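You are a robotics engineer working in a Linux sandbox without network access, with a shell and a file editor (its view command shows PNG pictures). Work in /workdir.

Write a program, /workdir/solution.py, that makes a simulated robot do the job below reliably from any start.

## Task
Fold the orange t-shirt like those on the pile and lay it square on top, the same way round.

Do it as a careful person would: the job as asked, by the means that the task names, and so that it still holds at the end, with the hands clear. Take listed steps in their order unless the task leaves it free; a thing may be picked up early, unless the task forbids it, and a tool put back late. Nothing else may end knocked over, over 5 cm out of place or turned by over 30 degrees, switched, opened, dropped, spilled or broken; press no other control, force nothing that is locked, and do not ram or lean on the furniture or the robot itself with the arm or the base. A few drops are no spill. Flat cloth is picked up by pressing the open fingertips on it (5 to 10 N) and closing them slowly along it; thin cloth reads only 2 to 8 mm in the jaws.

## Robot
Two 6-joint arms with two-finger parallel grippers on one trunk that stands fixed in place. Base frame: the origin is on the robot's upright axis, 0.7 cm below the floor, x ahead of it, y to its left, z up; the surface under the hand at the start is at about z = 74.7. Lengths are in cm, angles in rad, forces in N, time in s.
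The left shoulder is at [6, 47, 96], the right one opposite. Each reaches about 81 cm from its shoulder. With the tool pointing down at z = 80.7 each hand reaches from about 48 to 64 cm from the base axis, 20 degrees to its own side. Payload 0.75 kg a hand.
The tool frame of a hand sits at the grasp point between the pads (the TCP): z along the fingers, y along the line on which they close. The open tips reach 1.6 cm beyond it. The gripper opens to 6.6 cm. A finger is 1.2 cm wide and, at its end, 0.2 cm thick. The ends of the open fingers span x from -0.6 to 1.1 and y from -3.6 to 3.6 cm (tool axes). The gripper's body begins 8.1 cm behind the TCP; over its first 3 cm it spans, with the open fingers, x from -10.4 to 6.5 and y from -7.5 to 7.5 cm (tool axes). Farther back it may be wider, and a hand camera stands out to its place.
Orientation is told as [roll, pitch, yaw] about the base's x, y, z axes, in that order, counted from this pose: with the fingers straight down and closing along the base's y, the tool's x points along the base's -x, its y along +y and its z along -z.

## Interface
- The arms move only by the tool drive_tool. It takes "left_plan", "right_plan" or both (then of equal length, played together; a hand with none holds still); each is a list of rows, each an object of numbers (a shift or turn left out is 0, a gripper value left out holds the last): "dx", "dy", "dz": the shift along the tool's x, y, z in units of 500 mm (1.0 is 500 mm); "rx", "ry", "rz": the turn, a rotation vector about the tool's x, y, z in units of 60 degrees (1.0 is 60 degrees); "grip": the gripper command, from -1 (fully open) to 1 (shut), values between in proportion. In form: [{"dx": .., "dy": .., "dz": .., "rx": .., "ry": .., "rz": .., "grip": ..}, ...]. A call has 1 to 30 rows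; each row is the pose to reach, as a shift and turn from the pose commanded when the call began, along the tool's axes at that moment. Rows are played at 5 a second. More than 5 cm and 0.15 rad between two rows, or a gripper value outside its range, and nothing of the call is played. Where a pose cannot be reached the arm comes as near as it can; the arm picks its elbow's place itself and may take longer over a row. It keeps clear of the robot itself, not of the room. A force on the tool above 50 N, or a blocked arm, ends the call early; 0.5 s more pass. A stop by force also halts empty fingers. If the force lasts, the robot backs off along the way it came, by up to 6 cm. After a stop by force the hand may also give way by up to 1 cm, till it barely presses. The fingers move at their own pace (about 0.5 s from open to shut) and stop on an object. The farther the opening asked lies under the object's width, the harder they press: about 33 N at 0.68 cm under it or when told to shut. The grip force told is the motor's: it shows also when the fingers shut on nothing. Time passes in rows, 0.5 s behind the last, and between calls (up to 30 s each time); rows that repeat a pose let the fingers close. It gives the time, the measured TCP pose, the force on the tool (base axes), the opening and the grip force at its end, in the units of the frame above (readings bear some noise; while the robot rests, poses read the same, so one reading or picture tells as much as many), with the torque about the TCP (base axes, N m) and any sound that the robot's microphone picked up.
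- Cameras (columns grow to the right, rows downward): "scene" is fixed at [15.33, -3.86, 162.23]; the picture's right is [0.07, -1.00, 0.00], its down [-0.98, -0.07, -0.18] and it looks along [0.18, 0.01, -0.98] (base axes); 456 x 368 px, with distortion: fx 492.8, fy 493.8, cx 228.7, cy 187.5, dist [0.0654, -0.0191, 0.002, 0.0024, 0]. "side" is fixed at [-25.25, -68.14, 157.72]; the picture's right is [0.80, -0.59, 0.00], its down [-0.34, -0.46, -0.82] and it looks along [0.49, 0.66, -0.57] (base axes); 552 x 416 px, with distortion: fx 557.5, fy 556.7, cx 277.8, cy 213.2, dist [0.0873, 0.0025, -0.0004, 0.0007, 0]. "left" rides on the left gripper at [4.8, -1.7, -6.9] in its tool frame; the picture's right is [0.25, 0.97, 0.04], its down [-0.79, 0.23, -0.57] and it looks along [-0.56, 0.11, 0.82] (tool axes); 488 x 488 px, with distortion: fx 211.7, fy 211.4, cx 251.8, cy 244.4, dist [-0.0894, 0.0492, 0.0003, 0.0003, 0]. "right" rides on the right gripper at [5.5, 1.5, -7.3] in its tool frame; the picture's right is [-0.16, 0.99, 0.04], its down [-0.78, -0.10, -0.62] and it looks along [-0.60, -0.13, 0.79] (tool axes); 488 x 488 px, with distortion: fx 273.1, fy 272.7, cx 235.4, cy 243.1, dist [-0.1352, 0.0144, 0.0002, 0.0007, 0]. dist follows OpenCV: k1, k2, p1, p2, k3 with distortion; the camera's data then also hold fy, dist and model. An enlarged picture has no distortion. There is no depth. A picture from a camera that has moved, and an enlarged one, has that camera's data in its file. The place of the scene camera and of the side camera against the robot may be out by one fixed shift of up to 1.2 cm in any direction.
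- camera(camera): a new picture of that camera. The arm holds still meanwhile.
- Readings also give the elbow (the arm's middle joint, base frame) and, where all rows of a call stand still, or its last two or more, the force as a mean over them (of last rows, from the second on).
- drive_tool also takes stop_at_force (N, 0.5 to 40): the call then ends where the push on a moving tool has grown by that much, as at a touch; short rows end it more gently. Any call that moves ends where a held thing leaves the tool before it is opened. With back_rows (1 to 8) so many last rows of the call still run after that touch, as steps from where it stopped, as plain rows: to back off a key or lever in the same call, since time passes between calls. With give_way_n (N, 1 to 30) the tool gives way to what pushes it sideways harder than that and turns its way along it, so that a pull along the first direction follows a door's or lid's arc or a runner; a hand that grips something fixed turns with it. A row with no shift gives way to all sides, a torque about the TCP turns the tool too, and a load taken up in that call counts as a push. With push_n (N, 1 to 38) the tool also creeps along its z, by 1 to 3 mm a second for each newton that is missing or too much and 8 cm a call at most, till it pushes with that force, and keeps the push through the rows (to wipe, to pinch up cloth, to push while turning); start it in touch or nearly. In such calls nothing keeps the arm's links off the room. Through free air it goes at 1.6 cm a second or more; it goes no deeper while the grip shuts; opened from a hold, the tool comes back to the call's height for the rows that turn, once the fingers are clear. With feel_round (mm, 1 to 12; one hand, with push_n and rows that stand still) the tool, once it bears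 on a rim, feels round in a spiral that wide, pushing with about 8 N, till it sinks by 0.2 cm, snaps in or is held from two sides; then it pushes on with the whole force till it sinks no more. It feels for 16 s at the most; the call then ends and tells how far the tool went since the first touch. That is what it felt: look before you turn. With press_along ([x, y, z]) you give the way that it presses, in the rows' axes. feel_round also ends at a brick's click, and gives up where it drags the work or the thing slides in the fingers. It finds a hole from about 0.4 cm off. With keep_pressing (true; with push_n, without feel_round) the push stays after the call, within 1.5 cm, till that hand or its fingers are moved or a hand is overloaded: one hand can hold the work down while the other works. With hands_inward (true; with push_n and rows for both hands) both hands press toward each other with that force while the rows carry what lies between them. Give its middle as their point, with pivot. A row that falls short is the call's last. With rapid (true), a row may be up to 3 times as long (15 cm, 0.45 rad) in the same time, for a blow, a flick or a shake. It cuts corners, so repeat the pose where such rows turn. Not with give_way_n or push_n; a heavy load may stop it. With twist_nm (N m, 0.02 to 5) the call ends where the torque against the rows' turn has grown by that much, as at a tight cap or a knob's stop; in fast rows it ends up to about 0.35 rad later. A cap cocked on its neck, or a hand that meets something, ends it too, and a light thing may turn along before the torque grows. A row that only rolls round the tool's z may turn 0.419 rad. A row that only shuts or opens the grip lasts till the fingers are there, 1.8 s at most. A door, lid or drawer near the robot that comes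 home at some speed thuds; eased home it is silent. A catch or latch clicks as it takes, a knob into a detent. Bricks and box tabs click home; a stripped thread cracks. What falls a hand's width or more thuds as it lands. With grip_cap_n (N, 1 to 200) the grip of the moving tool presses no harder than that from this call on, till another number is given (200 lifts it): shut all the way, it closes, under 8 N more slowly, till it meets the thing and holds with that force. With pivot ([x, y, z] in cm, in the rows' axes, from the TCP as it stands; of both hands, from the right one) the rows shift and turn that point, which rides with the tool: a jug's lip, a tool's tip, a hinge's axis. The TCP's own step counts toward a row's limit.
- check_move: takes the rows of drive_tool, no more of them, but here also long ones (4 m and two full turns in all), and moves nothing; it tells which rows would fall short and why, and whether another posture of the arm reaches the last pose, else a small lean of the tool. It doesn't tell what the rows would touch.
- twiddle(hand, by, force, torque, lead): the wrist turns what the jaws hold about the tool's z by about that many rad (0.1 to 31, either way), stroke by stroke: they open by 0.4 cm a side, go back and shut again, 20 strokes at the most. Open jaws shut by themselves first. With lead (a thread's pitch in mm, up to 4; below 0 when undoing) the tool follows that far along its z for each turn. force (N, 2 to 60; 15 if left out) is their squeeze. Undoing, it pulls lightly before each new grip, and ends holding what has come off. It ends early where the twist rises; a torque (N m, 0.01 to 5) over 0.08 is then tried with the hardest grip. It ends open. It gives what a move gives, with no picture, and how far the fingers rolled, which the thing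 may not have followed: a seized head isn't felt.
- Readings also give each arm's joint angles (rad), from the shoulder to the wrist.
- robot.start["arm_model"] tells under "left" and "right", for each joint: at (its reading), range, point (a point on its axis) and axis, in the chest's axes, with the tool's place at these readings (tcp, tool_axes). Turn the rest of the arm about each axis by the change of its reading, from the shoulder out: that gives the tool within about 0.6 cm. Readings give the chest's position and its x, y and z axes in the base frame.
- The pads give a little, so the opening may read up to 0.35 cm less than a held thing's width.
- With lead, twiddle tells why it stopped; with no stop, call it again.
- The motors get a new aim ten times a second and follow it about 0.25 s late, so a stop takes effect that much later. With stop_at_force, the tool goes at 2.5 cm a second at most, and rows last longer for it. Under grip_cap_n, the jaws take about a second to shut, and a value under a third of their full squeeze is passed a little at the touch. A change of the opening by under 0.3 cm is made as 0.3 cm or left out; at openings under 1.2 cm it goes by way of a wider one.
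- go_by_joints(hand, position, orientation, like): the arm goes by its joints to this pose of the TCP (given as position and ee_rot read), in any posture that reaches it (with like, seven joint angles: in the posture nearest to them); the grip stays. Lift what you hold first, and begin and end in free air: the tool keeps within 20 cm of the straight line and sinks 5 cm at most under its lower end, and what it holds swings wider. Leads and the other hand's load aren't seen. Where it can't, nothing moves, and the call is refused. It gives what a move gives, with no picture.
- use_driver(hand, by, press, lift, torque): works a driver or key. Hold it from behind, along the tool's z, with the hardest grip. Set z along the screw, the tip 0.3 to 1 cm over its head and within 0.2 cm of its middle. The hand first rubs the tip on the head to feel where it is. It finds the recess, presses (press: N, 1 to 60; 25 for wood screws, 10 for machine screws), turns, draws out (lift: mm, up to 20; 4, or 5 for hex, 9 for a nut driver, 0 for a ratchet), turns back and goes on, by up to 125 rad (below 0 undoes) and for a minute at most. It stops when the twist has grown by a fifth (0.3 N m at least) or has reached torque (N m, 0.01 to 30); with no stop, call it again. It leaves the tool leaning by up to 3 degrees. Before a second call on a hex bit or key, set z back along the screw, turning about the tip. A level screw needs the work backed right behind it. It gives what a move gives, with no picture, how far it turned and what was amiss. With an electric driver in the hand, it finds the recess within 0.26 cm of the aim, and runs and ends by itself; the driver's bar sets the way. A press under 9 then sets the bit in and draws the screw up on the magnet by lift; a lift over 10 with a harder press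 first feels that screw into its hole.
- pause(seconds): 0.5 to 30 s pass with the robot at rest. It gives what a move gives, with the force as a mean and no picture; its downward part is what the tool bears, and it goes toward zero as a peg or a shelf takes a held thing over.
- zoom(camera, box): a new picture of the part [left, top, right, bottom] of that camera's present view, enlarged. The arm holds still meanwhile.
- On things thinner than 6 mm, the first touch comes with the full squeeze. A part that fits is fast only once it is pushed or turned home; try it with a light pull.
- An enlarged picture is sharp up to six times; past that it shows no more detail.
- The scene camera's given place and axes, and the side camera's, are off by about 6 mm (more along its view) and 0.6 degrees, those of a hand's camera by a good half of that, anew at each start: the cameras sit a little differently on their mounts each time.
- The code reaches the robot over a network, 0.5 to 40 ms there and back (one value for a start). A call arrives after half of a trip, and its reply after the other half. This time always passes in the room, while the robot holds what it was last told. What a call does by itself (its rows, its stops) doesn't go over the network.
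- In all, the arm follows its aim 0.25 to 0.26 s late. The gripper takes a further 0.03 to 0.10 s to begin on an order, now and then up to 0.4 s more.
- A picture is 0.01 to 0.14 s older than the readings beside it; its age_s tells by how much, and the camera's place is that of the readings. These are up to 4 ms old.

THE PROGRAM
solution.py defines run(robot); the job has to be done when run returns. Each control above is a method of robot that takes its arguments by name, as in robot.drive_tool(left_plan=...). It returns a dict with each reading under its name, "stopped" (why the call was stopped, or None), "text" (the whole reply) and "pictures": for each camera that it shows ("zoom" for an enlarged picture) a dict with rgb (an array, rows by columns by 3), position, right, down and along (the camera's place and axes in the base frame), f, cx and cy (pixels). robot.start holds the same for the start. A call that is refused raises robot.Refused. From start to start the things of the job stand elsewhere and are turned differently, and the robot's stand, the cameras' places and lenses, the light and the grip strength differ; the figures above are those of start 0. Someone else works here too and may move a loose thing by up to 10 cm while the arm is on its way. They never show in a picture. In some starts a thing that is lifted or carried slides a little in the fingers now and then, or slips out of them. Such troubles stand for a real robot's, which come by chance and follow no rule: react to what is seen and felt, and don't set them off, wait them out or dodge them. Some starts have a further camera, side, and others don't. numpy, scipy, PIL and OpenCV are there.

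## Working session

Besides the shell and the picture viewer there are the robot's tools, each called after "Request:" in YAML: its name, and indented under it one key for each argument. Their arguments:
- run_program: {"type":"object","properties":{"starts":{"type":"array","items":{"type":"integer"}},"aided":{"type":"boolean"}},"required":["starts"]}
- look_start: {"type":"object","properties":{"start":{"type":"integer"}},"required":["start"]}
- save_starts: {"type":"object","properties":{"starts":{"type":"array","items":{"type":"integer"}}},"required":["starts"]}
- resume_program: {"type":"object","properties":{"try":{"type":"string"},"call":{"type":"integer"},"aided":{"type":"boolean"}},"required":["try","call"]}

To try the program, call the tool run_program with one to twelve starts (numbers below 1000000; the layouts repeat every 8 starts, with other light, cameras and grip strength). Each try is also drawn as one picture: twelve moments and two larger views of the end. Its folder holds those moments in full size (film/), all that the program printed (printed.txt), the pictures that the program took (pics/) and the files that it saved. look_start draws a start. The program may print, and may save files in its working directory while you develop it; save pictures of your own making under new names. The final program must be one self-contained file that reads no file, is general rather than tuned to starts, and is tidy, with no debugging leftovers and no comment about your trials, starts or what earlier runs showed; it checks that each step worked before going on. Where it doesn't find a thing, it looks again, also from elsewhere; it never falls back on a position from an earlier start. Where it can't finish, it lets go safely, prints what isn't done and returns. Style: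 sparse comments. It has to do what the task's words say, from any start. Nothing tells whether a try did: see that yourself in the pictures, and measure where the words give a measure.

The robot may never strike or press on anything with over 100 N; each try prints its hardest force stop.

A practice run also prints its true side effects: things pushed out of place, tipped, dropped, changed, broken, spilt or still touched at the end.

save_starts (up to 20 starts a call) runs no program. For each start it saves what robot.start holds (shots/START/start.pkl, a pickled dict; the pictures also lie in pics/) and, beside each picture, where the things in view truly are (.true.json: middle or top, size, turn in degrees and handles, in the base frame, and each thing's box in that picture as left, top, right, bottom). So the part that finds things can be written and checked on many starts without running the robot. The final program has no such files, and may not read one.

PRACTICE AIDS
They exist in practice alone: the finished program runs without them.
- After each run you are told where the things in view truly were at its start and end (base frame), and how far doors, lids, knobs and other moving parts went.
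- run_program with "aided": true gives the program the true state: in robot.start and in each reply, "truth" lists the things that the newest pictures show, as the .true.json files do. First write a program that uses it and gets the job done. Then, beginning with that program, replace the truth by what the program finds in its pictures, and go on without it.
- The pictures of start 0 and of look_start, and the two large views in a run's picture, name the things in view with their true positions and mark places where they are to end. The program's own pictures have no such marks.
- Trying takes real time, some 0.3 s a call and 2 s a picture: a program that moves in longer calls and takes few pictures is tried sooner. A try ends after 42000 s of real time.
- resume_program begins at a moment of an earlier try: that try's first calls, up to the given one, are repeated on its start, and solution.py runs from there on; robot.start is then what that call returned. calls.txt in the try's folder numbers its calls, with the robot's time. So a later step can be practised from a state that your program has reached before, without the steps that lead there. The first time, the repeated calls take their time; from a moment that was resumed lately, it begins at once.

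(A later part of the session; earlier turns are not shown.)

```bash
cd /workdir/dev; wc -l *.py | tail -50; cat motion.py job.py
```

```text
    14 crop.py
     2 ed.py
     6 exp.py
    36 exp5.py
    34 exp6.py
    34 exp7.py
    26 exp8.py
     9 exp9.py
    97 fold.py
    25 ik.py
   248 job.py
     7 known.py
    18 m2.py
    92 main.py
    14 mkknown.py
    83 mock.py
    18 mont.py
   207 motion.py
    26 off.py
    19 pairs.py
    10 raw.py
    18 raw2.py
   200 scene.py
    20 seq.py
    15 shim.py
   112 shirt.py
    10 show.py
     6 snaps.py
   260 stack.py
    14 t_body.py
    25 t_exp.py
    48 t_full.py
    17 t_half.py
    11 t_lag.py
    16 t_lay.py
    13 t_miss.py
    15 t_mock.py
    23 t_mock7.py
    13 t_neck.py
     8 t_pile.py
    18 t_pile2.py
     9 t_roll.py
    15 t_side.py
    20 t_sl.py
    17 t_st.py
   146 unfold.py
    24 util.py
     1 var.py
   232 vision.py
  2377 total
import time, pickle  #D
from itertools import permutations

import cv2
import numpy as np
from scipy import ndimage
from scipy.optimize import least_squares
from scipy.spatial.transform import Rotation as Rot

DOWN = np.diag([-1., 1., -1.])
UP = np.array([0., 0., 1.])
OPEN, SHUT = -1., 1.
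HAND_LENGTH, ARM_REACH, TIP, JAWS = 20., 59.3, 1.6, 6.6
BODY = np.array([[x, y, z] for x in (-10.4, 6.5) for y in (-7.5, 7.5) for z in (-8.1, -11.1)])
FLANKS = np.array([[6.5, 0, -8.1], [-10.4, 0, -8.1], [0, 7.5, -8.1], [0, -7.5, -8.1]])
ROBOT_FRONT = 18.4
LOG = open('log.txt', 'w'); TRACK = []; T0 = time.time()  #D
def log(*a): print(*a, file=LOG, flush=True)  #D
np.set_printoptions(precision=2, suppress=True, linewidth=200)  #D


def unit(v):
    v = np.asarray(v, float)
    return v / max(np.linalg.norm(v), 1e-9)


def distance(a, b):
    return np.linalg.norm(np.subtract(a, b), axis=-1)


def heading(v):
    return np.arctan2(v[1], v[0])


def wrap(a, period=2 * np.pi):
    return (a + period / 2) % period - period / 2


def turn(vector):
    return Rot.from_rotvec(vector).as_matrix()


def at(xy, z):
    return np.array([xy[0], xy[1], z], float)


def upright(yaw, tilt=0):
    """The fingers down, closing across the heading yaw, and tilted towards that heading."""
    return turn(yaw * UP) @ turn([0, -tilt, 0]) @ DOWN


def opening(gap):
    return 1 - 2 * gap / JAWS


def between(a, b, step, angle):
    """Evenly spaced rows that lead from row a to row b."""
    spins = {h: Rot.from_matrix(b[h][1] @ a[h][1].T).as_rotvec() for h in a}
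    count = int(np.ceil(max(max(1, distance(a[h][0], b[h][0]) / step, np.linalg.norm(spins[h]) / angle) for h in a)))
    return [{h: (a[h][0] + t * (b[h][0] - a[h][0]), turn(t * spins[h]) @ a[h][1], a[h][2] + t * (b[h][2] - a[h][2])) for h in a}
            for t in np.arange(1, count + 1) / count]


class Hand:
    def __init__(self, name, start):
        self.name = name
        self.side = 1 if name == 'left' else -1
        self.shoulder = np.array(start['chest position']) + start['arm_model'][name]['point'][1]
        self.grip = OPEN
        self.read(start)
        self.pos, self.rot = self.seen_pos, self.seen_rot
        self.adrift = True

    def read(self, reply):
        self.seen_pos = np.array(reply[self.name + '_position'], float)
        self.seen_rot = Rot.from_euler('xyz', reply[self.name + '_ee_rot']).as_matrix() @ DOWN
        self.gap = reply[self.name + '_finger_gap']
        self.roll = self.side * reply[self.name + '_joint angles'][-1]
        self.force = np.array(reply[self.name + '_contact_force'], float)  #D

    @property
    def yaw(self):
        return heading(self.rot[:, 1]) - np.pi / 2

    @property
    def lag(self):
        return self.pos - self.seen_pos

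    @property
    def fingertips(self):
        return self.seen_pos + TIP * self.seen_rot[:, 2]

    @property
    def unrolled(self):
        """The present orientation, with the wrist's last joint turned back from near its end."""
        return self.rot @ turn((self.roll - np.clip(self.roll, -.8, .8)) * UP)

    def order(self, pos, rot, grip):
        shift = self.rot.T @ (pos - self.pos) / 50
        spin = Rot.from_matrix(self.rot.T @ rot).as_rotvec() / (np.pi / 3)
        return dict(zip(('dx', 'dy', 'dz', 'rx', 'ry', 'rz', 'grip'), map(float, [*shift, *spin, np.clip(grip, OPEN, SHUT)])))

    def outward(self, pos):
        return heading(np.asarray(pos)[:2] - self.shoulder[:2])

    def stretch(self, pos, rot):
        """Distance of the wrist from the shoulder; more where the shoulder or the wrist would bend too far."""
        wrist = pos - HAND_LENGTH * rot[..., 2] - self.shoulder
        length, flat = np.linalg.norm(wrist, axis=-1), np.linalg.norm(wrist[..., :2], axis=-1)
        rise, elbow = np.arcsin(wrist[..., 2] / length), np.arccos(np.minimum(length / 60, 1))
        lean = np.sum(wrist[..., :2] * rot[..., :2, 2], axis=-1) / flat
        bend = np.arccos(np.clip(lean * np.cos(rise - elbow) + rot[..., 2, 2] * np.sin(rise - elbow), -1, 1))
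        return np.maximum(length, ARM_REACH + 10 * np.maximum(.13 - rise - elbow, bend - 2.12))

    def reaching(self, pos, rot, slack=0, beyond=0):
        """rot, leaned away from the shoulder as far as is needed to reach pos."""
        if self.stretch(pos - beyond * rot[:, 2], rot) <= ARM_REACH + slack:
            return rot
        a = self.outward(pos)
        options = Rot.from_rotvec(np.outer(np.arange(0, 2, .02), [np.sin(a), -np.cos(a), 0])).as_matrix() @ rot
        return options[np.argmin(np.maximum(self.stretch(pos - beyond * options[..., 2], options), ARM_REACH))]

    def touching(self, spot, rot):
        """The pose that brings the fingertips to spot."""
        rot = self.reaching(spot, rot, beyond=TIP)
        return spot - TIP * rot[:, 2], rot

    def first_to_reach(self, spots, rots):
        """The first orientation in which the fingertips get to these spots, with the hand clear of the robot's front."""
        def fits(pos, rot):
            return self.stretch(pos, rot) <= ARM_REACH - .5 and pos[0] + (FLANKS @ rot[0]).min() > ROBOT_FRONT
        return next((rot for rot in rots if all(fits(spot - TIP * rot[:, 2], rot) for spot in spots)), None)

    def pinching(self, spots, closing):
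        """Orientation that sets both fingertips on the table there, closing along that heading as nearly as reach allows."""
        out = self.outward(spots[0])
        off = wrap(closing + np.pi / 2 - out, np.pi)
        return self.first_to_reach(spots, (upright(out + share * off, way * tilt) for share in (1, .8, .6, .4, .2, 0, -.4, -.8)
                                           for tilt in np.arange(0, .4 if share > .5 else .66, .03) for way in (1, -1)))


class Rig:
    def __init__(self, robot):
        self.robot = robot
        self.hands = self.left, self.right = Hand('left', robot.start), Hand('right', robot.start)
        self.last = robot.start
        self.floor = -np.inf

    def note(self, reply):
        self.last = reply
        for hand in self.hands:
            hand.read(reply)

    def kept_clear(self, pos, rot, grip):
        """The row, moved off the table and off the robot's front."""
        half = JAWS * (1 - grip) / 4 + .3
        tips = np.array([[0, half, TIP], [0, -half, TIP]])
        lowest = pos[2] + min((tips @ rot[2]).min(), (BODY @ rot[2]).min() - 1.5)
        return pos + np.maximum(0, [ROBOT_FRONT - pos[0] - (FLANKS @ rot[0]).min(), 0, self.floor - lowest]), rot, grip

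    def play(self, rows, **options):
        """Drive through rows that give (pos, rot, grip) for each hand; False if the robot stopped on the way."""
        for first in range(0, len(rows), 30):
            part = rows[first:first + 30]
            plans = {hand.name + '_plan': [hand.order(*row[hand]) for row in part] for hand in part[0]}
            t = time.time()  #D
            self.note(self.robot.drive_tool(**plans, **options))
            stopped = self.last['stopped'] or 'out of reach' in self.last['text']
            for hand, end in part[-1].items():
                hand.pos, hand.rot, hand.grip = end
                if stopped:
                    hand.pos, hand.rot, hand.adrift = hand.seen_pos, hand.seen_rot, True
                log('  %s t%.1f (%.0fs) cmd %s err %s F %s gap %.2f %s' % (hand.name[0], self.last['clock'], time.time() - t, hand.pos.round(1), -hand.lag.round(1), hand.force, hand.gap, options or ''))  #D
            TRACK.extend((h.name, [r[h] for r in part], self.last.get(h.name + '_joint angles'), h.seen_pos, h.seen_rot, h.force, dict(options), stopped) for h in part[0])  #D
            extra = [l for l in self.last['text'].split('\n') if l and not l.startswith(('left_', 'right_', 'clock', 'chest', 'left joints', 'right joints')) and 'stops so far' not in l]  #D
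            if extra or self.last['stopped']: log('  !', self.last['stopped'], extra)  #D
            if stopped:
                return False
        return True

    def move(self, routes, step=4.4, rest=0, **options):
        """routes: for each hand a list of (pos, rot[, grip]), None for as before; legs of both hands run in step."""
        rows = [{hand: (hand.pos, hand.rot, hand.grip) for hand in routes}]
        pace = 2.2 if options.get('rapid') else 1
        for leg in zip(*routes.values()):
            goals = {}
            for hand, goal in zip(routes, leg):
                pos, rot, grip = (old if new is None else np.asarray(new, float) for old, new in zip(rows[-1][hand], (*goal, None)))
                goals[hand] = pos, hand.reaching(pos, rot), grip
            for row in between(rows[-1], goals, step, .135 * pace):
                row = {h: self.kept_clear(pos, h.reaching(pos, rot, .3), grip) for h, (pos, rot, grip) in row.items()}
                rows += between(rows[-1], row, 4.9 * pace, .148 * pace)
        return self.play(rows[1:] + rows[-1:] * rest, **options)

    def steer(self, goals, rounds=2, **options):
        """Bring hands to (pos, rot), making up for the give of the joints."""
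        for _ in range(rounds):
            self.move({h: [(pos + h.lag, rot)] for h, (pos, rot) in goals.items()}, **options)
            if all(distance(h.seen_pos, pos) < .4 for h, (pos, _) in goals.items()):
                break

    def settle(self, hand):
        """Make the commanded pose known again after a stop or a push."""
        if hand.adrift:
            angles = Rot.from_matrix(hand.rot @ DOWN.T).as_euler('xyz')
            self.note(self.robot.go_by_joints(hand=hand.name, position=hand.pos.tolist(), orientation=angles.tolist()))
            hand.adrift = False
STATIONS = ((34, 21, 119, -.035), (37.5, 20, 120, .15), (41, 19, 120, .34))
PILE_STATIONS = ((44, 44, 120, .3), (36, 46, 119, 0))
SEARCH_STATIONS = ((54, 36, 118, .45), (48, 13, 116, .4))
FOLDED = Block((0, 0), 0, 21.5, 19.5, 5.6)
THIN = .1
BITE = 3.9
import os, re; VAR = int(np.random.default_rng().integers(1000)); log('VAR', VAR, os.getcwd())  #D


class Failed(Exception):
    """The job cannot be finished."""


class Setback(Exception):
    """A step did not work; the shirt has to be looked at anew."""


class Missed(Setback):
    """A pinch caught nothing; the shirt still lies as it did."""


def expect(condition, trouble, kind=Setback):
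    if not condition:
        raise kind(trouble)


class Bench:
    """Looking at the table, and the ways in which the hands handle cloth on it."""

    def __init__(self, robot):
        self.robot, self.rig = robot, Rig(robot)
        self.hands = self.left, self.right = self.rig.hands
        self.pile, self.covered, self.misses = None, False, []
        self.count = 0; self.truth = {}  #D

    def tiles(self, camera):
        rows, columns = self.robot.start['pictures'][camera]['rgb'].shape[:2]
        w, h = columns // 2 + 6, rows // 2 + 6
        boxes = [[u, v, u + w, v + h] for v in ((0, rows - h) if camera == 'scene' else (0,)) for u in (0, columns - w)]
        replies = [self.robot.zoom(camera=camera, box=box) for box in boxes]
        self.truth.update({(t['name'], round(t['top_z']) if 'folded' in t['name'] else 0): t for r in replies for t in r.get('truth') or []})  #D
        return [reply['pictures']['zoom'] for reply in replies]

    def park(self, hands):
        routes = {}
        for hand in hands:
            raised, home = at(hand.pos, max(hand.pos[2], 100)), np.array([30, 45 * hand.side, 112])
            routes[hand] = [(raised, hand.unrolled), ((raised + home) / 2, upright(hand.outward(raised))), (home, DOWN, OPEN)]
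        if not self.rig.move(routes):
            for hand in hands:
                hand.pos, hand.rot = routes[hand][-1][:2]
        for hand in hands:
            self.rig.settle(hand)

    def shoot(self, further):
        self.truth = {}  #D
        self.park(self.hands)
        views = [View(self.tiles('scene'))]
        for station in STATIONS + further:
            x, y, z, tilt = station
            hands = [self.right] if station in PILE_STATIONS else self.hands
            self.rig.move({h: [((x, y * h.side, z), upright(0, tilt))] for h in hands}, rest=1)
            views += [View(self.tiles(h.name), (h.seen_pos, h.seen_rot)) for h in hands]
        return views

    def survey(self):
        """Line the cameras up, find the table by sight and touch, and find the pile."""
        self.known = views = self.shoot(PILE_STATIONS)
        z, links = register(views, [], 74.7, 2)
        self.table = find_table(views, np.concatenate([pairs[:, 0] for _, _, pairs in links]))
        self.top = polygon(self.table)
        for view in views:
            view.classify(z, self.top)
        self.z = self.touch(views, z)
        log('table z %.2f stereo %.2f' % (self.z, z), self.table.round(0).tolist())  #D
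        self.rig.floor = self.z - .6
        links = register(views, [], self.z, .1, rough=False)[1]
        log('links', [sum(len(p) for a, b, p in links if v in (a, b)) for v in views])  #D
        sight = self.interpret(views, 'survey')
        self.home = self.pile.pose
        return sight

    def touch(self, views, z):
        room = ndimage.distance_transform_edt(self.top & ~np.any([v.cloth for v in views], 0)) / SCALE
        hand = self.left
        spot = GRID.reshape(-1, 2)[np.argmax(np.minimum(room, 10) - .3 * abs(distance(GRID, hand.shoulder[:2]) - 46) - 9 * (GRID[..., 0] < 32))]
        self.rig.move({hand: [(at(spot, z + 20), DOWN), (at(spot, z + TIP + 4), DOWN)]})
        for _ in range(4):
            self.rig.move({hand: [(at(spot, z + TIP - 5), DOWN)]}, step=.5, stop_at_force=6)
            height = hand.seen_pos[2]
            self.rig.move({hand: [(hand.pos - .4 * UP, DOWN)]})
            if hand.seen_pos[2] > height - .25:
                self.rig.move({hand: [(at(spot, z + 20), DOWN)]})
                return height - TIP
        raise Failed('the table was not felt')

    def look(self, tag, further=()):
        views = self.shoot(further)
        for view, known in zip(views, self.known):
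            view.error = known.error
        register(views[len(self.known):], self.known, self.z, .01)
        return self.interpret(views, tag)

    def glance(self, tag):
        """A look with the fixed camera alone, while the hands stay where they are."""
        view = View(self.tiles('scene'))
        view.error = self.known[0].error
        view.classify(self.z, self.top)
        sight = Sight([view], self.z, self.top, self.pile)
        self.dump(sight, tag)  #D
        return sight

    def interpret(self, views, tag):
        for view in views:
            view.classify(self.z, self.top)
        pile = follow_block(views, self.z, self.pile) if self.covered else find_block(views, self.z, FOLDED, self.pile and self.pile.centre)
        if pile and (not self.pile or self.pile.guessed or distance(pile.centre, self.pile.centre) > 1.5 or len(views) >= len(self.known)):
            self.pile = pile
            log('pile', pile.centre, round(np.degrees(pile.angle)), np.array([pile.length, pile.width, pile.height]))  #D
        sight = Sight(views, self.z, self.top, self.pile)
        missing = 'pile' if not self.pile or self.pile.guessed else 'shirt' if sight.area < 100 and not self.covered else None
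        if self.pile: self.dump(sight, tag)  #D
        if missing and len(views) <= len(self.known):
            return self.look(tag, PILE_STATIONS + SEARCH_STATIONS)
        expect(not missing, f'the {missing} was not found', Failed)
        return sight

    def dump(self, sight, tag):  #D
        self.count += 1; V = sight.views  #D
        self.tee = self.truth.get(('orange t-shirt', 0)); t = self.tee or {}  #D
        log('LOOK', self.count, tag, 'area %.0f' % sight.area, t.get('own_corners'), t.get('neck'), t.get('lies_open'), 'real %.0f' % (time.time() - T0))  #D
        slabs = sorted((t for t in self.truth.values() if 'folded' in t['name']), key=lambda t: -t['top_z']); log(' slabs', [t['centre'][:2] for t in slabs])  #D
        if self.covered and slabs and t: P = Pose(*slabs[0]['centre'][:2], self.pile.angle); log(' true', P.local(np.array(t['corners'])[:, :2]).round(1).tolist(), 'pile', P.local(np.array(slabs[0]['corners'])[:, :2]).round(1).tolist(), 'neck', P.local(t['neck'][:2]), 'thick %.1f' % (t['top_z'] - slabs[0]['top_z']))  #D
        pack = [([{k: (cv2.imencode('.jpg', v, [cv2.IMWRITE_JPEG_QUALITY, 96])[1] if k == 'rgb' else v) for k, v in tile.items()} for tile in v.tiles], v.tool, v.error) for v in V]  #D
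        pickle.dump(dict(views=pack, z=self.z, table=self.table, pile=self.pile.__dict__, truth=list(self.truth.values()), mask=np.packbits(sight.mask)), open('look%02d_%s.pkl' % (self.count, tag), 'wb'))  #D
        W = [v.seen * (1 / (1 + (distance(GRID, v.origin[:2]) / (v.origin[2] - self.z) * 3) ** 2)) ** 4 * (v.rgb.max(2) > 40) for v in V]  #D
        im = (sum(v.rgb * w[..., None] for v, w in zip(V, W)) / np.maximum(sum(W), 1e-12)[..., None]).clip(0, 255).astype('u1')  #D
        cv2.imwrite('look%02d_%s.jpg' % (self.count, tag), im[..., ::-1])  #D

    def snap(self, tag, camera, point, size):  #D
        r_ = self.robot.camera(camera=camera); c = r_['pictures'][camera]; d = np.asarray(point) - c['position']; w = d @ c['along']  #D
        u, v, r = c['cx'] + c['f'] * (d @ c['right']) / w, c['cy'] + c['f'] * (d @ c['down']) / w, min(c['f'] * size / 2 / abs(w), 180)  #D
        u, v = np.clip(u, r, c['rgb'].shape[1] - r), np.clip(v, r, c['rgb'].shape[0] - r)  #D
        im = self.robot.zoom(camera=camera, box=[int(u - r), int(v - r), int(u + r), int(v + r)])['pictures']['zoom']['rgb']  #D
        t = next((t for t in r_.get('truth') or [] if 'own_corners' in t), None); t and log(' snap', tag, t['own_corners'], t['neck'], [h.gap for h in self.hands])  #D
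        self.count += 1; cv2.imwrite('snap%02d_%s.jpg' % (self.count, tag), (im if camera in ('scene', 'side') else im[::-1, ::-1])[..., ::-1])  #D

    def watch(self, hand, eye, target):  #D
        d = np.subtract(target, eye); far = distance(hand.pos, eye) > 1  #D
        if far: self.rig.move({hand: [(at(eye, 104), upright(heading(d), .3), OPEN), (eye, upright(heading(d), np.pi / 2 + np.arcsin(unit(d)[2]) - .1))]})  #D

    def peek(self, tag, always=False):  #D
        if always:  #D
            c = (self.left.fingertips + self.right.fingertips) / 2  #D
            self.snap(tag, 'scene', at(c, (c[2] + self.z) / 2), 40)  #D
            for h in self.hands: self.snap(tag, h.name, h.fingertips, 16)  #D
        elif tag in ('hung', 'lifted', 'above', 'half', 'lain'):  #D
            c = (self.left.fingertips + self.right.fingertips) / 2  #D
            self.snap(tag, 'side' if 'side' in self.robot.start['pictures'] else 'scene', at(c, (c[2] + self.z) / 2), 60 if tag in ('hung', 'taut') else 44)  #D

    def near_edge(self, *ys):
        return np.interp(ys, self.table[[0, 3], 1], self.table[[0, 3], 0]).max()

    @property
    def hem_line(self):
        return max(self.near_edge(-14, 14) + 1.5, 26.5)

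    @property
    def pile_edge(self):
        return self.pile.corners()[:, 1].max()

    def carry(self, *stages, **options):
        """Move hands that hold cloth through stages, each of which has a pose for every hand."""
        expect(self.rig.move({h: [stage[h] for stage in stages] for h in stages[0]}, **options), 'an arm could not follow')
        self.check_hold(stages[0])

    def check_hold(self, hands, kind=Setback):
        expect(all(THIN < h.gap < 2.5 for h in hands), 'a hand has no hold of the cloth', kind)

    def pinch_rot(self, hand, spot, way):
        return hand.pinching([at(spot, self.z), at(spot - 2.6 * way, self.z)], heading(way))

    def pinch(self, grips, gap=4.6, rots=None, tries=2):
        """grips: for each hand the spot where its fingers are to meet, and the way in which one of them sweeps there."""
        rots, sweeps, above = dict(rots or {}), {}, {}
        for hand, (spot, way) in grips.items():
            rot = rots.setdefault(hand, self.pinch_rot(hand, spot, way))
            log('pinch', hand.name, spot, round(np.degrees(heading(way))), None if rot is None else np.degrees(Rot.from_matrix(rot @ DOWN.T).as_euler('xyz')).round())  #D
            expect(rot is not None, 'the cloth is out of reach')
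            sweeps[hand] = gap / 2 * at(rot[:2, 1] * (1 if rot[:2, 1] @ way > 0 else -1), -abs(rot[2, 1]))
            above[hand] = at(spot, self.z) - sweeps[hand] - (TIP + .9) * rot[:, 2]

        # Coming from behind takes up the joints' friction before the sweep begins.
        behind = {h: above[h] - 2 * unit(at(sweeps[h], 0)) for h in grips}
        routes = {h: [(behind[h] + 14 * UP, rots[h], opening(gap)), (behind[h] + 3.3 * UP, rots[h])] for h in grips}
        self.misses += [spot for spot, _ in grips.values()]
        expect(self.rig.move(routes, rest=1), 'an arm could not get to the cloth')
        self.rig.steer({h: (above[h], rots[h]) for h in grips})
        self.press([{h: (h.pos + t * sweeps[h], h.rot, opening((1 - t) * gap)) for h in grips} for t in (0, 0, *np.linspace(0, 1, 7), 1)], 6)
        empty = {h: (spot + 1.6 * way, way) for h, (spot, way) in grips.items() if h.gap <= THIN}
        self.misses[-len(grips):] = [grips[h][0] for h in empty]
        if empty and tries > 1:
            self.let_go(empty)
            self.pinch(empty, gap, rots, tries - 1)
        self.check_hold(grips, Missed)

    def press(self, rows, force):
        before = {h: h.seen_pos - h.pos for h in rows[0]}
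        if self.rig.play(rows, push_n=force):
            for hand in before:
                hand.pos = hand.pos + hand.rot[:, 2] * (.2 - (hand.lag + before[hand]) @ hand.rot[:, 2])
                hand.adrift = True

    def stroke(self, hand, rows, force):
        """Set the fingertips down and keep them pressed through these rows."""
        pos, rot, grip = rows[0]
        expect(self.rig.move({hand: [(pos + 12 * UP, rot, grip), (pos + 3.5 * UP, rot)]}, rest=1), 'an arm could not get to the cloth')
        self.rig.steer({hand: (pos + .5 * UP, rot)})
        offset = hand.pos - pos - min(.3 * force, 1.2) * UP
        self.press([{hand: (pos + offset, hand.reaching(pos + offset, rot, .3), grip)} for pos, rot, grip in rows[:1] * 3 + rows[1:]], force)

    def lift_off(self, hands):
        self.rig.move({h: [(h.pos - at(h.lag, -3), None), (h.pos - at(h.lag, -12), None)] for h in hands}, step=2)

    def slide(self, hand, poses, height, force):
        """Slide folded cloth with the open fingertips, pressed on it and led through these poses."""
        farthest = max(poses, key=lambda p: distance(p.origin, hand.shoulder[:2]))
        yaw = hand.outward(farthest.origin) - farthest.angle
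        stages = [{hand: (at(p.origin, self.z + height + TIP), upright(yaw + p.angle), OPEN)} for p in poses]
        rows = stages[:1] + [row for a, b in zip(stages, stages[1:]) for row in between(a, b, 2, .12)]
        self.stroke(hand, [row[hand] for row in rows[:28]], force)
        self.lift_off([hand])

    def let_go(self, hands, gap=4.5):
        self.rig.move({h: [(None, None, opening(gap)), (None, None), (h.pos + 10 * UP, None)] for h in hands})

    def release(self):
        """Open both hands, after setting down what they still carry, away from the pile."""
        holder = next((h for h in self.hands if h.grip > .9 and h.gap > THIN and h.seen_pos[2] > self.z + (5 if self.covered else 16)), None)
        others = [h for h in self.hands if h is not holder]
        self.let_go(others, JAWS)
        self.park(others)
        if holder:
            spot = (42, 26) if holder is self.left else (38, 11)
            rot = upright(holder.outward(spot))
            self.rig.move({holder: [(at(holder.pos, self.z + 45), holder.unrolled), (at(spot, self.z + 45), rot), (at(spot, self.z + 9), rot)]})
            self.let_go([holder], JAWS)
            self.park([holder])
```

```bash
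cd /workdir/dev; cat fold.py main.py
```

```text
TAPER = 1.2


class Folder(Spreader):
    """Folding the open shirt: both sides in, then the hem up to the collar."""

    def fold_over(self, hands, creases, targets, heights, way, rots):
        """Carry the pinched edges over their creases to the targets, and wipe them flat there."""
        for share, rounds in ((1, 2), (.35, 1), (0, 1)):
            spots, levels = targets + share * (creases - targets), heights + share * (.85 * distance(creases, targets) + .3)
            self.rig.steer({h: h.touching(at(xy, self.z + level), rot) for h, xy, level, rot in zip(hands, spots, levels, rots)}, rounds, step=2)
            self.check_hold(hands)
            log('over', [(h.fingertips - at(xy, self.z)).round(1).tolist() for h, xy in zip(hands, spots)])  #D
        self.peek('over')  #D
        wipes = [min(5, 1.4 * (73.5 - distance(xy, h.shoulder[:2]))) for h, xy in zip(hands, targets)]
        self.rig.move({h: [(h.pos + at(.3 * way, 0), rot, opening(2.5)), (h.pos + at(wipe * way, .6), rot)]
                       for h, rot, wipe in zip(hands, rots, wipes)}, step=.9)
        self.peek('wiped')  #D
        self.rig.move({h: [(h.pos + 10 * UP, rot)] for h, rot in zip(hands, rots)})

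    @property
    def fold_line(self):
        return (self.pile.width + FOLDED.width) / 4 - .35

    def fold_sleeve(self, hand, sight, pose, height):
        """Fold a side in by its sleeve, taken as near to the shoulder as the hand can carry it over."""
        way, line = -hand.side * pose.axes[1], self.fold_line
        places = np.arange(-12.5, -19, -.5)
        edges = abs(sight.sides_at(pose, places)[:, self.hands.index(hand)])
        for place, edge in zip(places, edges):
            flap = min(edge - 3.2, 20.5) - line
            spot, crease, target = (pose.world([[place, hand.side * (line + (1 - i) * flap)]]) for i in range(3))
            if edge > edges.max() - 3 and distance(target[0], hand.shoulder[:2]) < 72:
                break
        log('sleeve', hand.side, pose.local(spot), line, target)  #D
        self.pinch({hand: (spot[0], way)}, gap=5)
        self.fold_over([hand], crease, target, height, way, [upright(2 * pose.angle - hand.yaw, .5)])
        self.park([hand])

    def fold_corners(self, pose):
        """With the sleeves folded in, let the hem corners follow."""
        sight, line = self.look('half'), self.fold_line - TAPER
        edges = abs(sight.sides_at(pose, range(-19, -5)))
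        log('half', edges.T[:, ::2].round(1).tolist(), line + TAPER)  #D
        expect(abs(np.median(edges, 0) - self.fold_line).max() < 2.2, 'a sleeve is not folded in')
        ring, hem = pose.local(outline(sight.mask)), sight.ends_at(pose, (7, -7), -35)[:, 1]
        for hand, end in zip(self.hands, hem):
            way = -hand.side * pose.axes[1]
            tip = ring[np.argmax(ring @ [-.8, hand.side])] * [1, hand.side]
            if tip[1] < line + 3:
                continue
            held = tip + [1.9, -2.8]
            spot, target = (pose.world([[a, hand.side * c]]) for a, c in (held, (end + 2.8, 2 * line - held[1])))
            log('corner', hand.side, pose.local(spot), pose.local(target))  #D
            self.pinch({hand: (spot[0], way)})
            self.fold_over([hand], (spot + target) / 2, target, 1.9, way, [turn(.45 * hand.side * at(pose.axes[0], 0)) @ upright(pose.angle)])
            self.park([hand])

    def fold_hem(self, pose):
        sight = self.look('strip')
        places = np.arange(-43, -5)
        slope, offset = np.polyfit(places[9:] + 20, sight.sides_at(pose, places[9:]).mean(1), 1)
        pose = pose.shifted(-20, offset, .6 * slope)
        pose = pose.shifted(sight.ends_at(pose, np.arange(-7, 8), 0)[:, 0].reshape(3, 5).max(1)[::2].mean())
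        edges = sight.sides_at(pose, places)
        widths = edges[:, 0] - edges[:, 1]
        span = max(widths[1:5].mean() - 5.6, 9.6)
        across = edges[1:5].mean() + span * APART
        hems = sight.ends_at(pose, across, -30)[:, 1]
        log('strip', pose.origin, np.degrees(pose.angle), 'widths', widths[::3], 'middles', edges.mean(1)[::3], 'hems', hems)  #D
        expect(abs(widths[-18:].mean() - self.pile.width) < 2.5 and widths.max() < self.pile.width + 3 and widths[2:].min() > 13,
               'the sides are not folded to width')
        held, way = np.column_stack([hems + 3.7, across]), pose.axes[0]
        held[:, 0] += np.maximum(0, self.near_edge(-6, 6) + 5.6 - pose.world(held)[:, 0])

        # The hands stand back to back; they lean, if the robot's front lets them, so that the outer fingers scrape up every layer.
        lean = np.clip((pose.world(held)[:, 0].min() - 28.6) / 10, -.25, .12)
        rots = {h: upright(pose.angle + 1.45 * h.side, -.22) for h in self.hands}
        self.pinch({h: (spot, way) for h, spot in zip(self.hands, pose.world(held))}, 5.2,
                   {h: turn(-lean * at(pose.axes[1], 0)) @ rot for h, rot in rots.items()})
        self.peek('hem')  #D
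        held[:, 1] += APART
        ends = np.column_stack([.3 - held[:, 0] + hems.mean(), held[:, 1] - across.mean() + edges[-18:].mean()])

        # The hands reach the collar only once the strip has been drawn nearer by its raised hem.
        def raised(shift):
            return {h: h.touching(at(spot, self.z + 22), rots[h]) for h, spot in zip(self.hands, pose.world(held + [shift, 0]))}
        self.carry(raised(8), step=2.5)
        self.rig.steer(raised(-2), step=2)
        self.peek('drawn')  #D
        drawn = np.mean([p[0] - pose.local(h.fingertips[:2])[0] for h, p in zip(self.hands, held)]) + 10.2
        n0 = self.tee.get('neck', 0) if self.tee else 0  #D
        seen = np.median(self.glance('drawn').ends_at(pose, range(-7, 8), -19)[:, 0]) + .65
        log('drawn', drawn, 'true', self.tee and distance(n0, self.tee['neck']), 'seen', seen)  #D
        pose = pose.shifted(np.clip(seen, -drawn - 1.5, -drawn + 1.5))
        self.fold_over(self.hands, pose.world((held + ends) / 2), pose.world(ends), (3.4, 3.4), way, rots.values())
        return pose
class Job(Stacker):
    def __init__(self, robot):
        super().__init__(robot)
        self.lead = None
        self.hem_lays, self.fresh = 0, True

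    def insist(self, step, *arguments):
        """Repeat a step whose pinch came up empty."""
        for _ in range(2):
            try:
                return step(*arguments)
            except Missed:
                log('MISSED')  #D
                self.release()
        return step(*arguments)

    def lies_ready(self, sight, body):
        hem = body.pose.world(HEM_MIDDLE)
        collar_free = body.slopes.mean() - 2 * max(0, body.lacking.max() - 1) > 3.2 - self.hem_lays
        return (body.fit > .88 and body.spans.min() > 18.5 and collar_free and not sight.face_up
                and abs(body.pose.angle) < .15 and abs(hem[1]) < 3.5 and abs(body.pose.world([-17, 0])[1]) < 4
                and -3 < hem[0] - self.hem_line < 2.5)

    def unfold(self, sight, body):
        """Take the hem corners if they lie free, else the cuffs, else any tip."""
        sides = find_sides(sight) if sight.area > 650 else []
        ring = outline(sight.mask)
        hems = [body.hems] if body and body.fit > .85 and self.hem_lays < 3 else []
        cuffs = [body.cuffs] if body and body.spans.min() > 21 else []
        cuffs += [(s.cuff, ring[np.argmax(distance(ring, s.hem))]) for s in sides if distance(ring, s.hem).max() > 46]
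        log('SIDES', [(s.sign, round(np.degrees(s.pose.angle)), s.cuff.round().tolist(), s.hem.round().tolist(), False) for s in sides], 'up', sight.face_up)  #D

        def take(pairs):
            return any(distance(*tips) > 20 and self.take_tips(sight, sorted(tips, key=lambda tip: -tip[1])) for tips in pairs)
        lays, self.hem_lays = self.hem_lays, 0
        if take(hems):
            log('DO open_out')  #D
            wrong_face = sight.face_up and abs(body.pose.angle) < 1.2 and sight.area > 1350
            self.open_out(wrong_face)
            self.hem_lays = 1 if wrong_face else lays + 1
        elif take(cuffs):
            log('DO lay_taut')  #D
            self.lay_taut()
        else:
            log('DO loosen')  #D
            self.loosen(sight, sides)
        self.misses, self.fresh = [], True

    def advance(self, sight):
        """Take the shirt one step on; True once it lies on the pile."""
        body = find_body(sight) if sight.area > 750 else None
        if body: log('BODY', body.pose.world(HEM_MIDDLE), round(np.degrees(wrap(body.pose.angle))), 'fit %.2f surplus %d' % (body.fit, body.surplus), body.spans, body.lacking, body.slopes, sight.face_up)  #D
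        if not (body and self.fresh and self.lies_ready(sight, body)):
            self.unfold(sight, body)
            return False
        log('DO fold')  #D
        self.fresh = False
        for hand, height in zip(self.hands, (2, 2.5)):
            self.fold_sleeve(hand, sight, body.pose, height)
        self.insist(self.fold_corners, body.pose)
        self.lay_on_pile(self.insist(self.fold_hem, body.pose))
        self.check_top()
        return True

    def work(self, sight):
        for _ in range(30):
            try:
                if self.advance(self.make_room(sight)):
                    return expect(self.return_pile(), 'the pile is not back in its place', Failed)
            except (Setback, self.robot.Refused) as trouble:
                log('SETBACK', trouble)  #D
                self.release()
                self.lead = None
                if self.covered:
                    self.clear_pile()
            sight = self.look('open')
            if time.time() - T0 > LIMIT: raise Failed('out of time')  #D
        raise Failed('the shirt is not folded')


def run(robot):
    job = Job(robot)
    try:
        job.work(job.survey())
        log('DONE'); job.park(job.hands); job.snap('end', 'scene', at(job.pile.centre, job.z + 7), 34)  #D
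    except (Failed, Setback, robot.Refused) as trouble:
        job.release()
        print('Not done:', trouble)
        log('FAILED', trouble)  #D
    except Exception: import traceback; log(traceback.format_exc()); print(traceback.format_exc()[-150:])  #D
    pickle.dump(TRACK, open('track.pkl', 'wb')); log('real', time.time() - T0)  #D
LIMIT = 4200  #D
```

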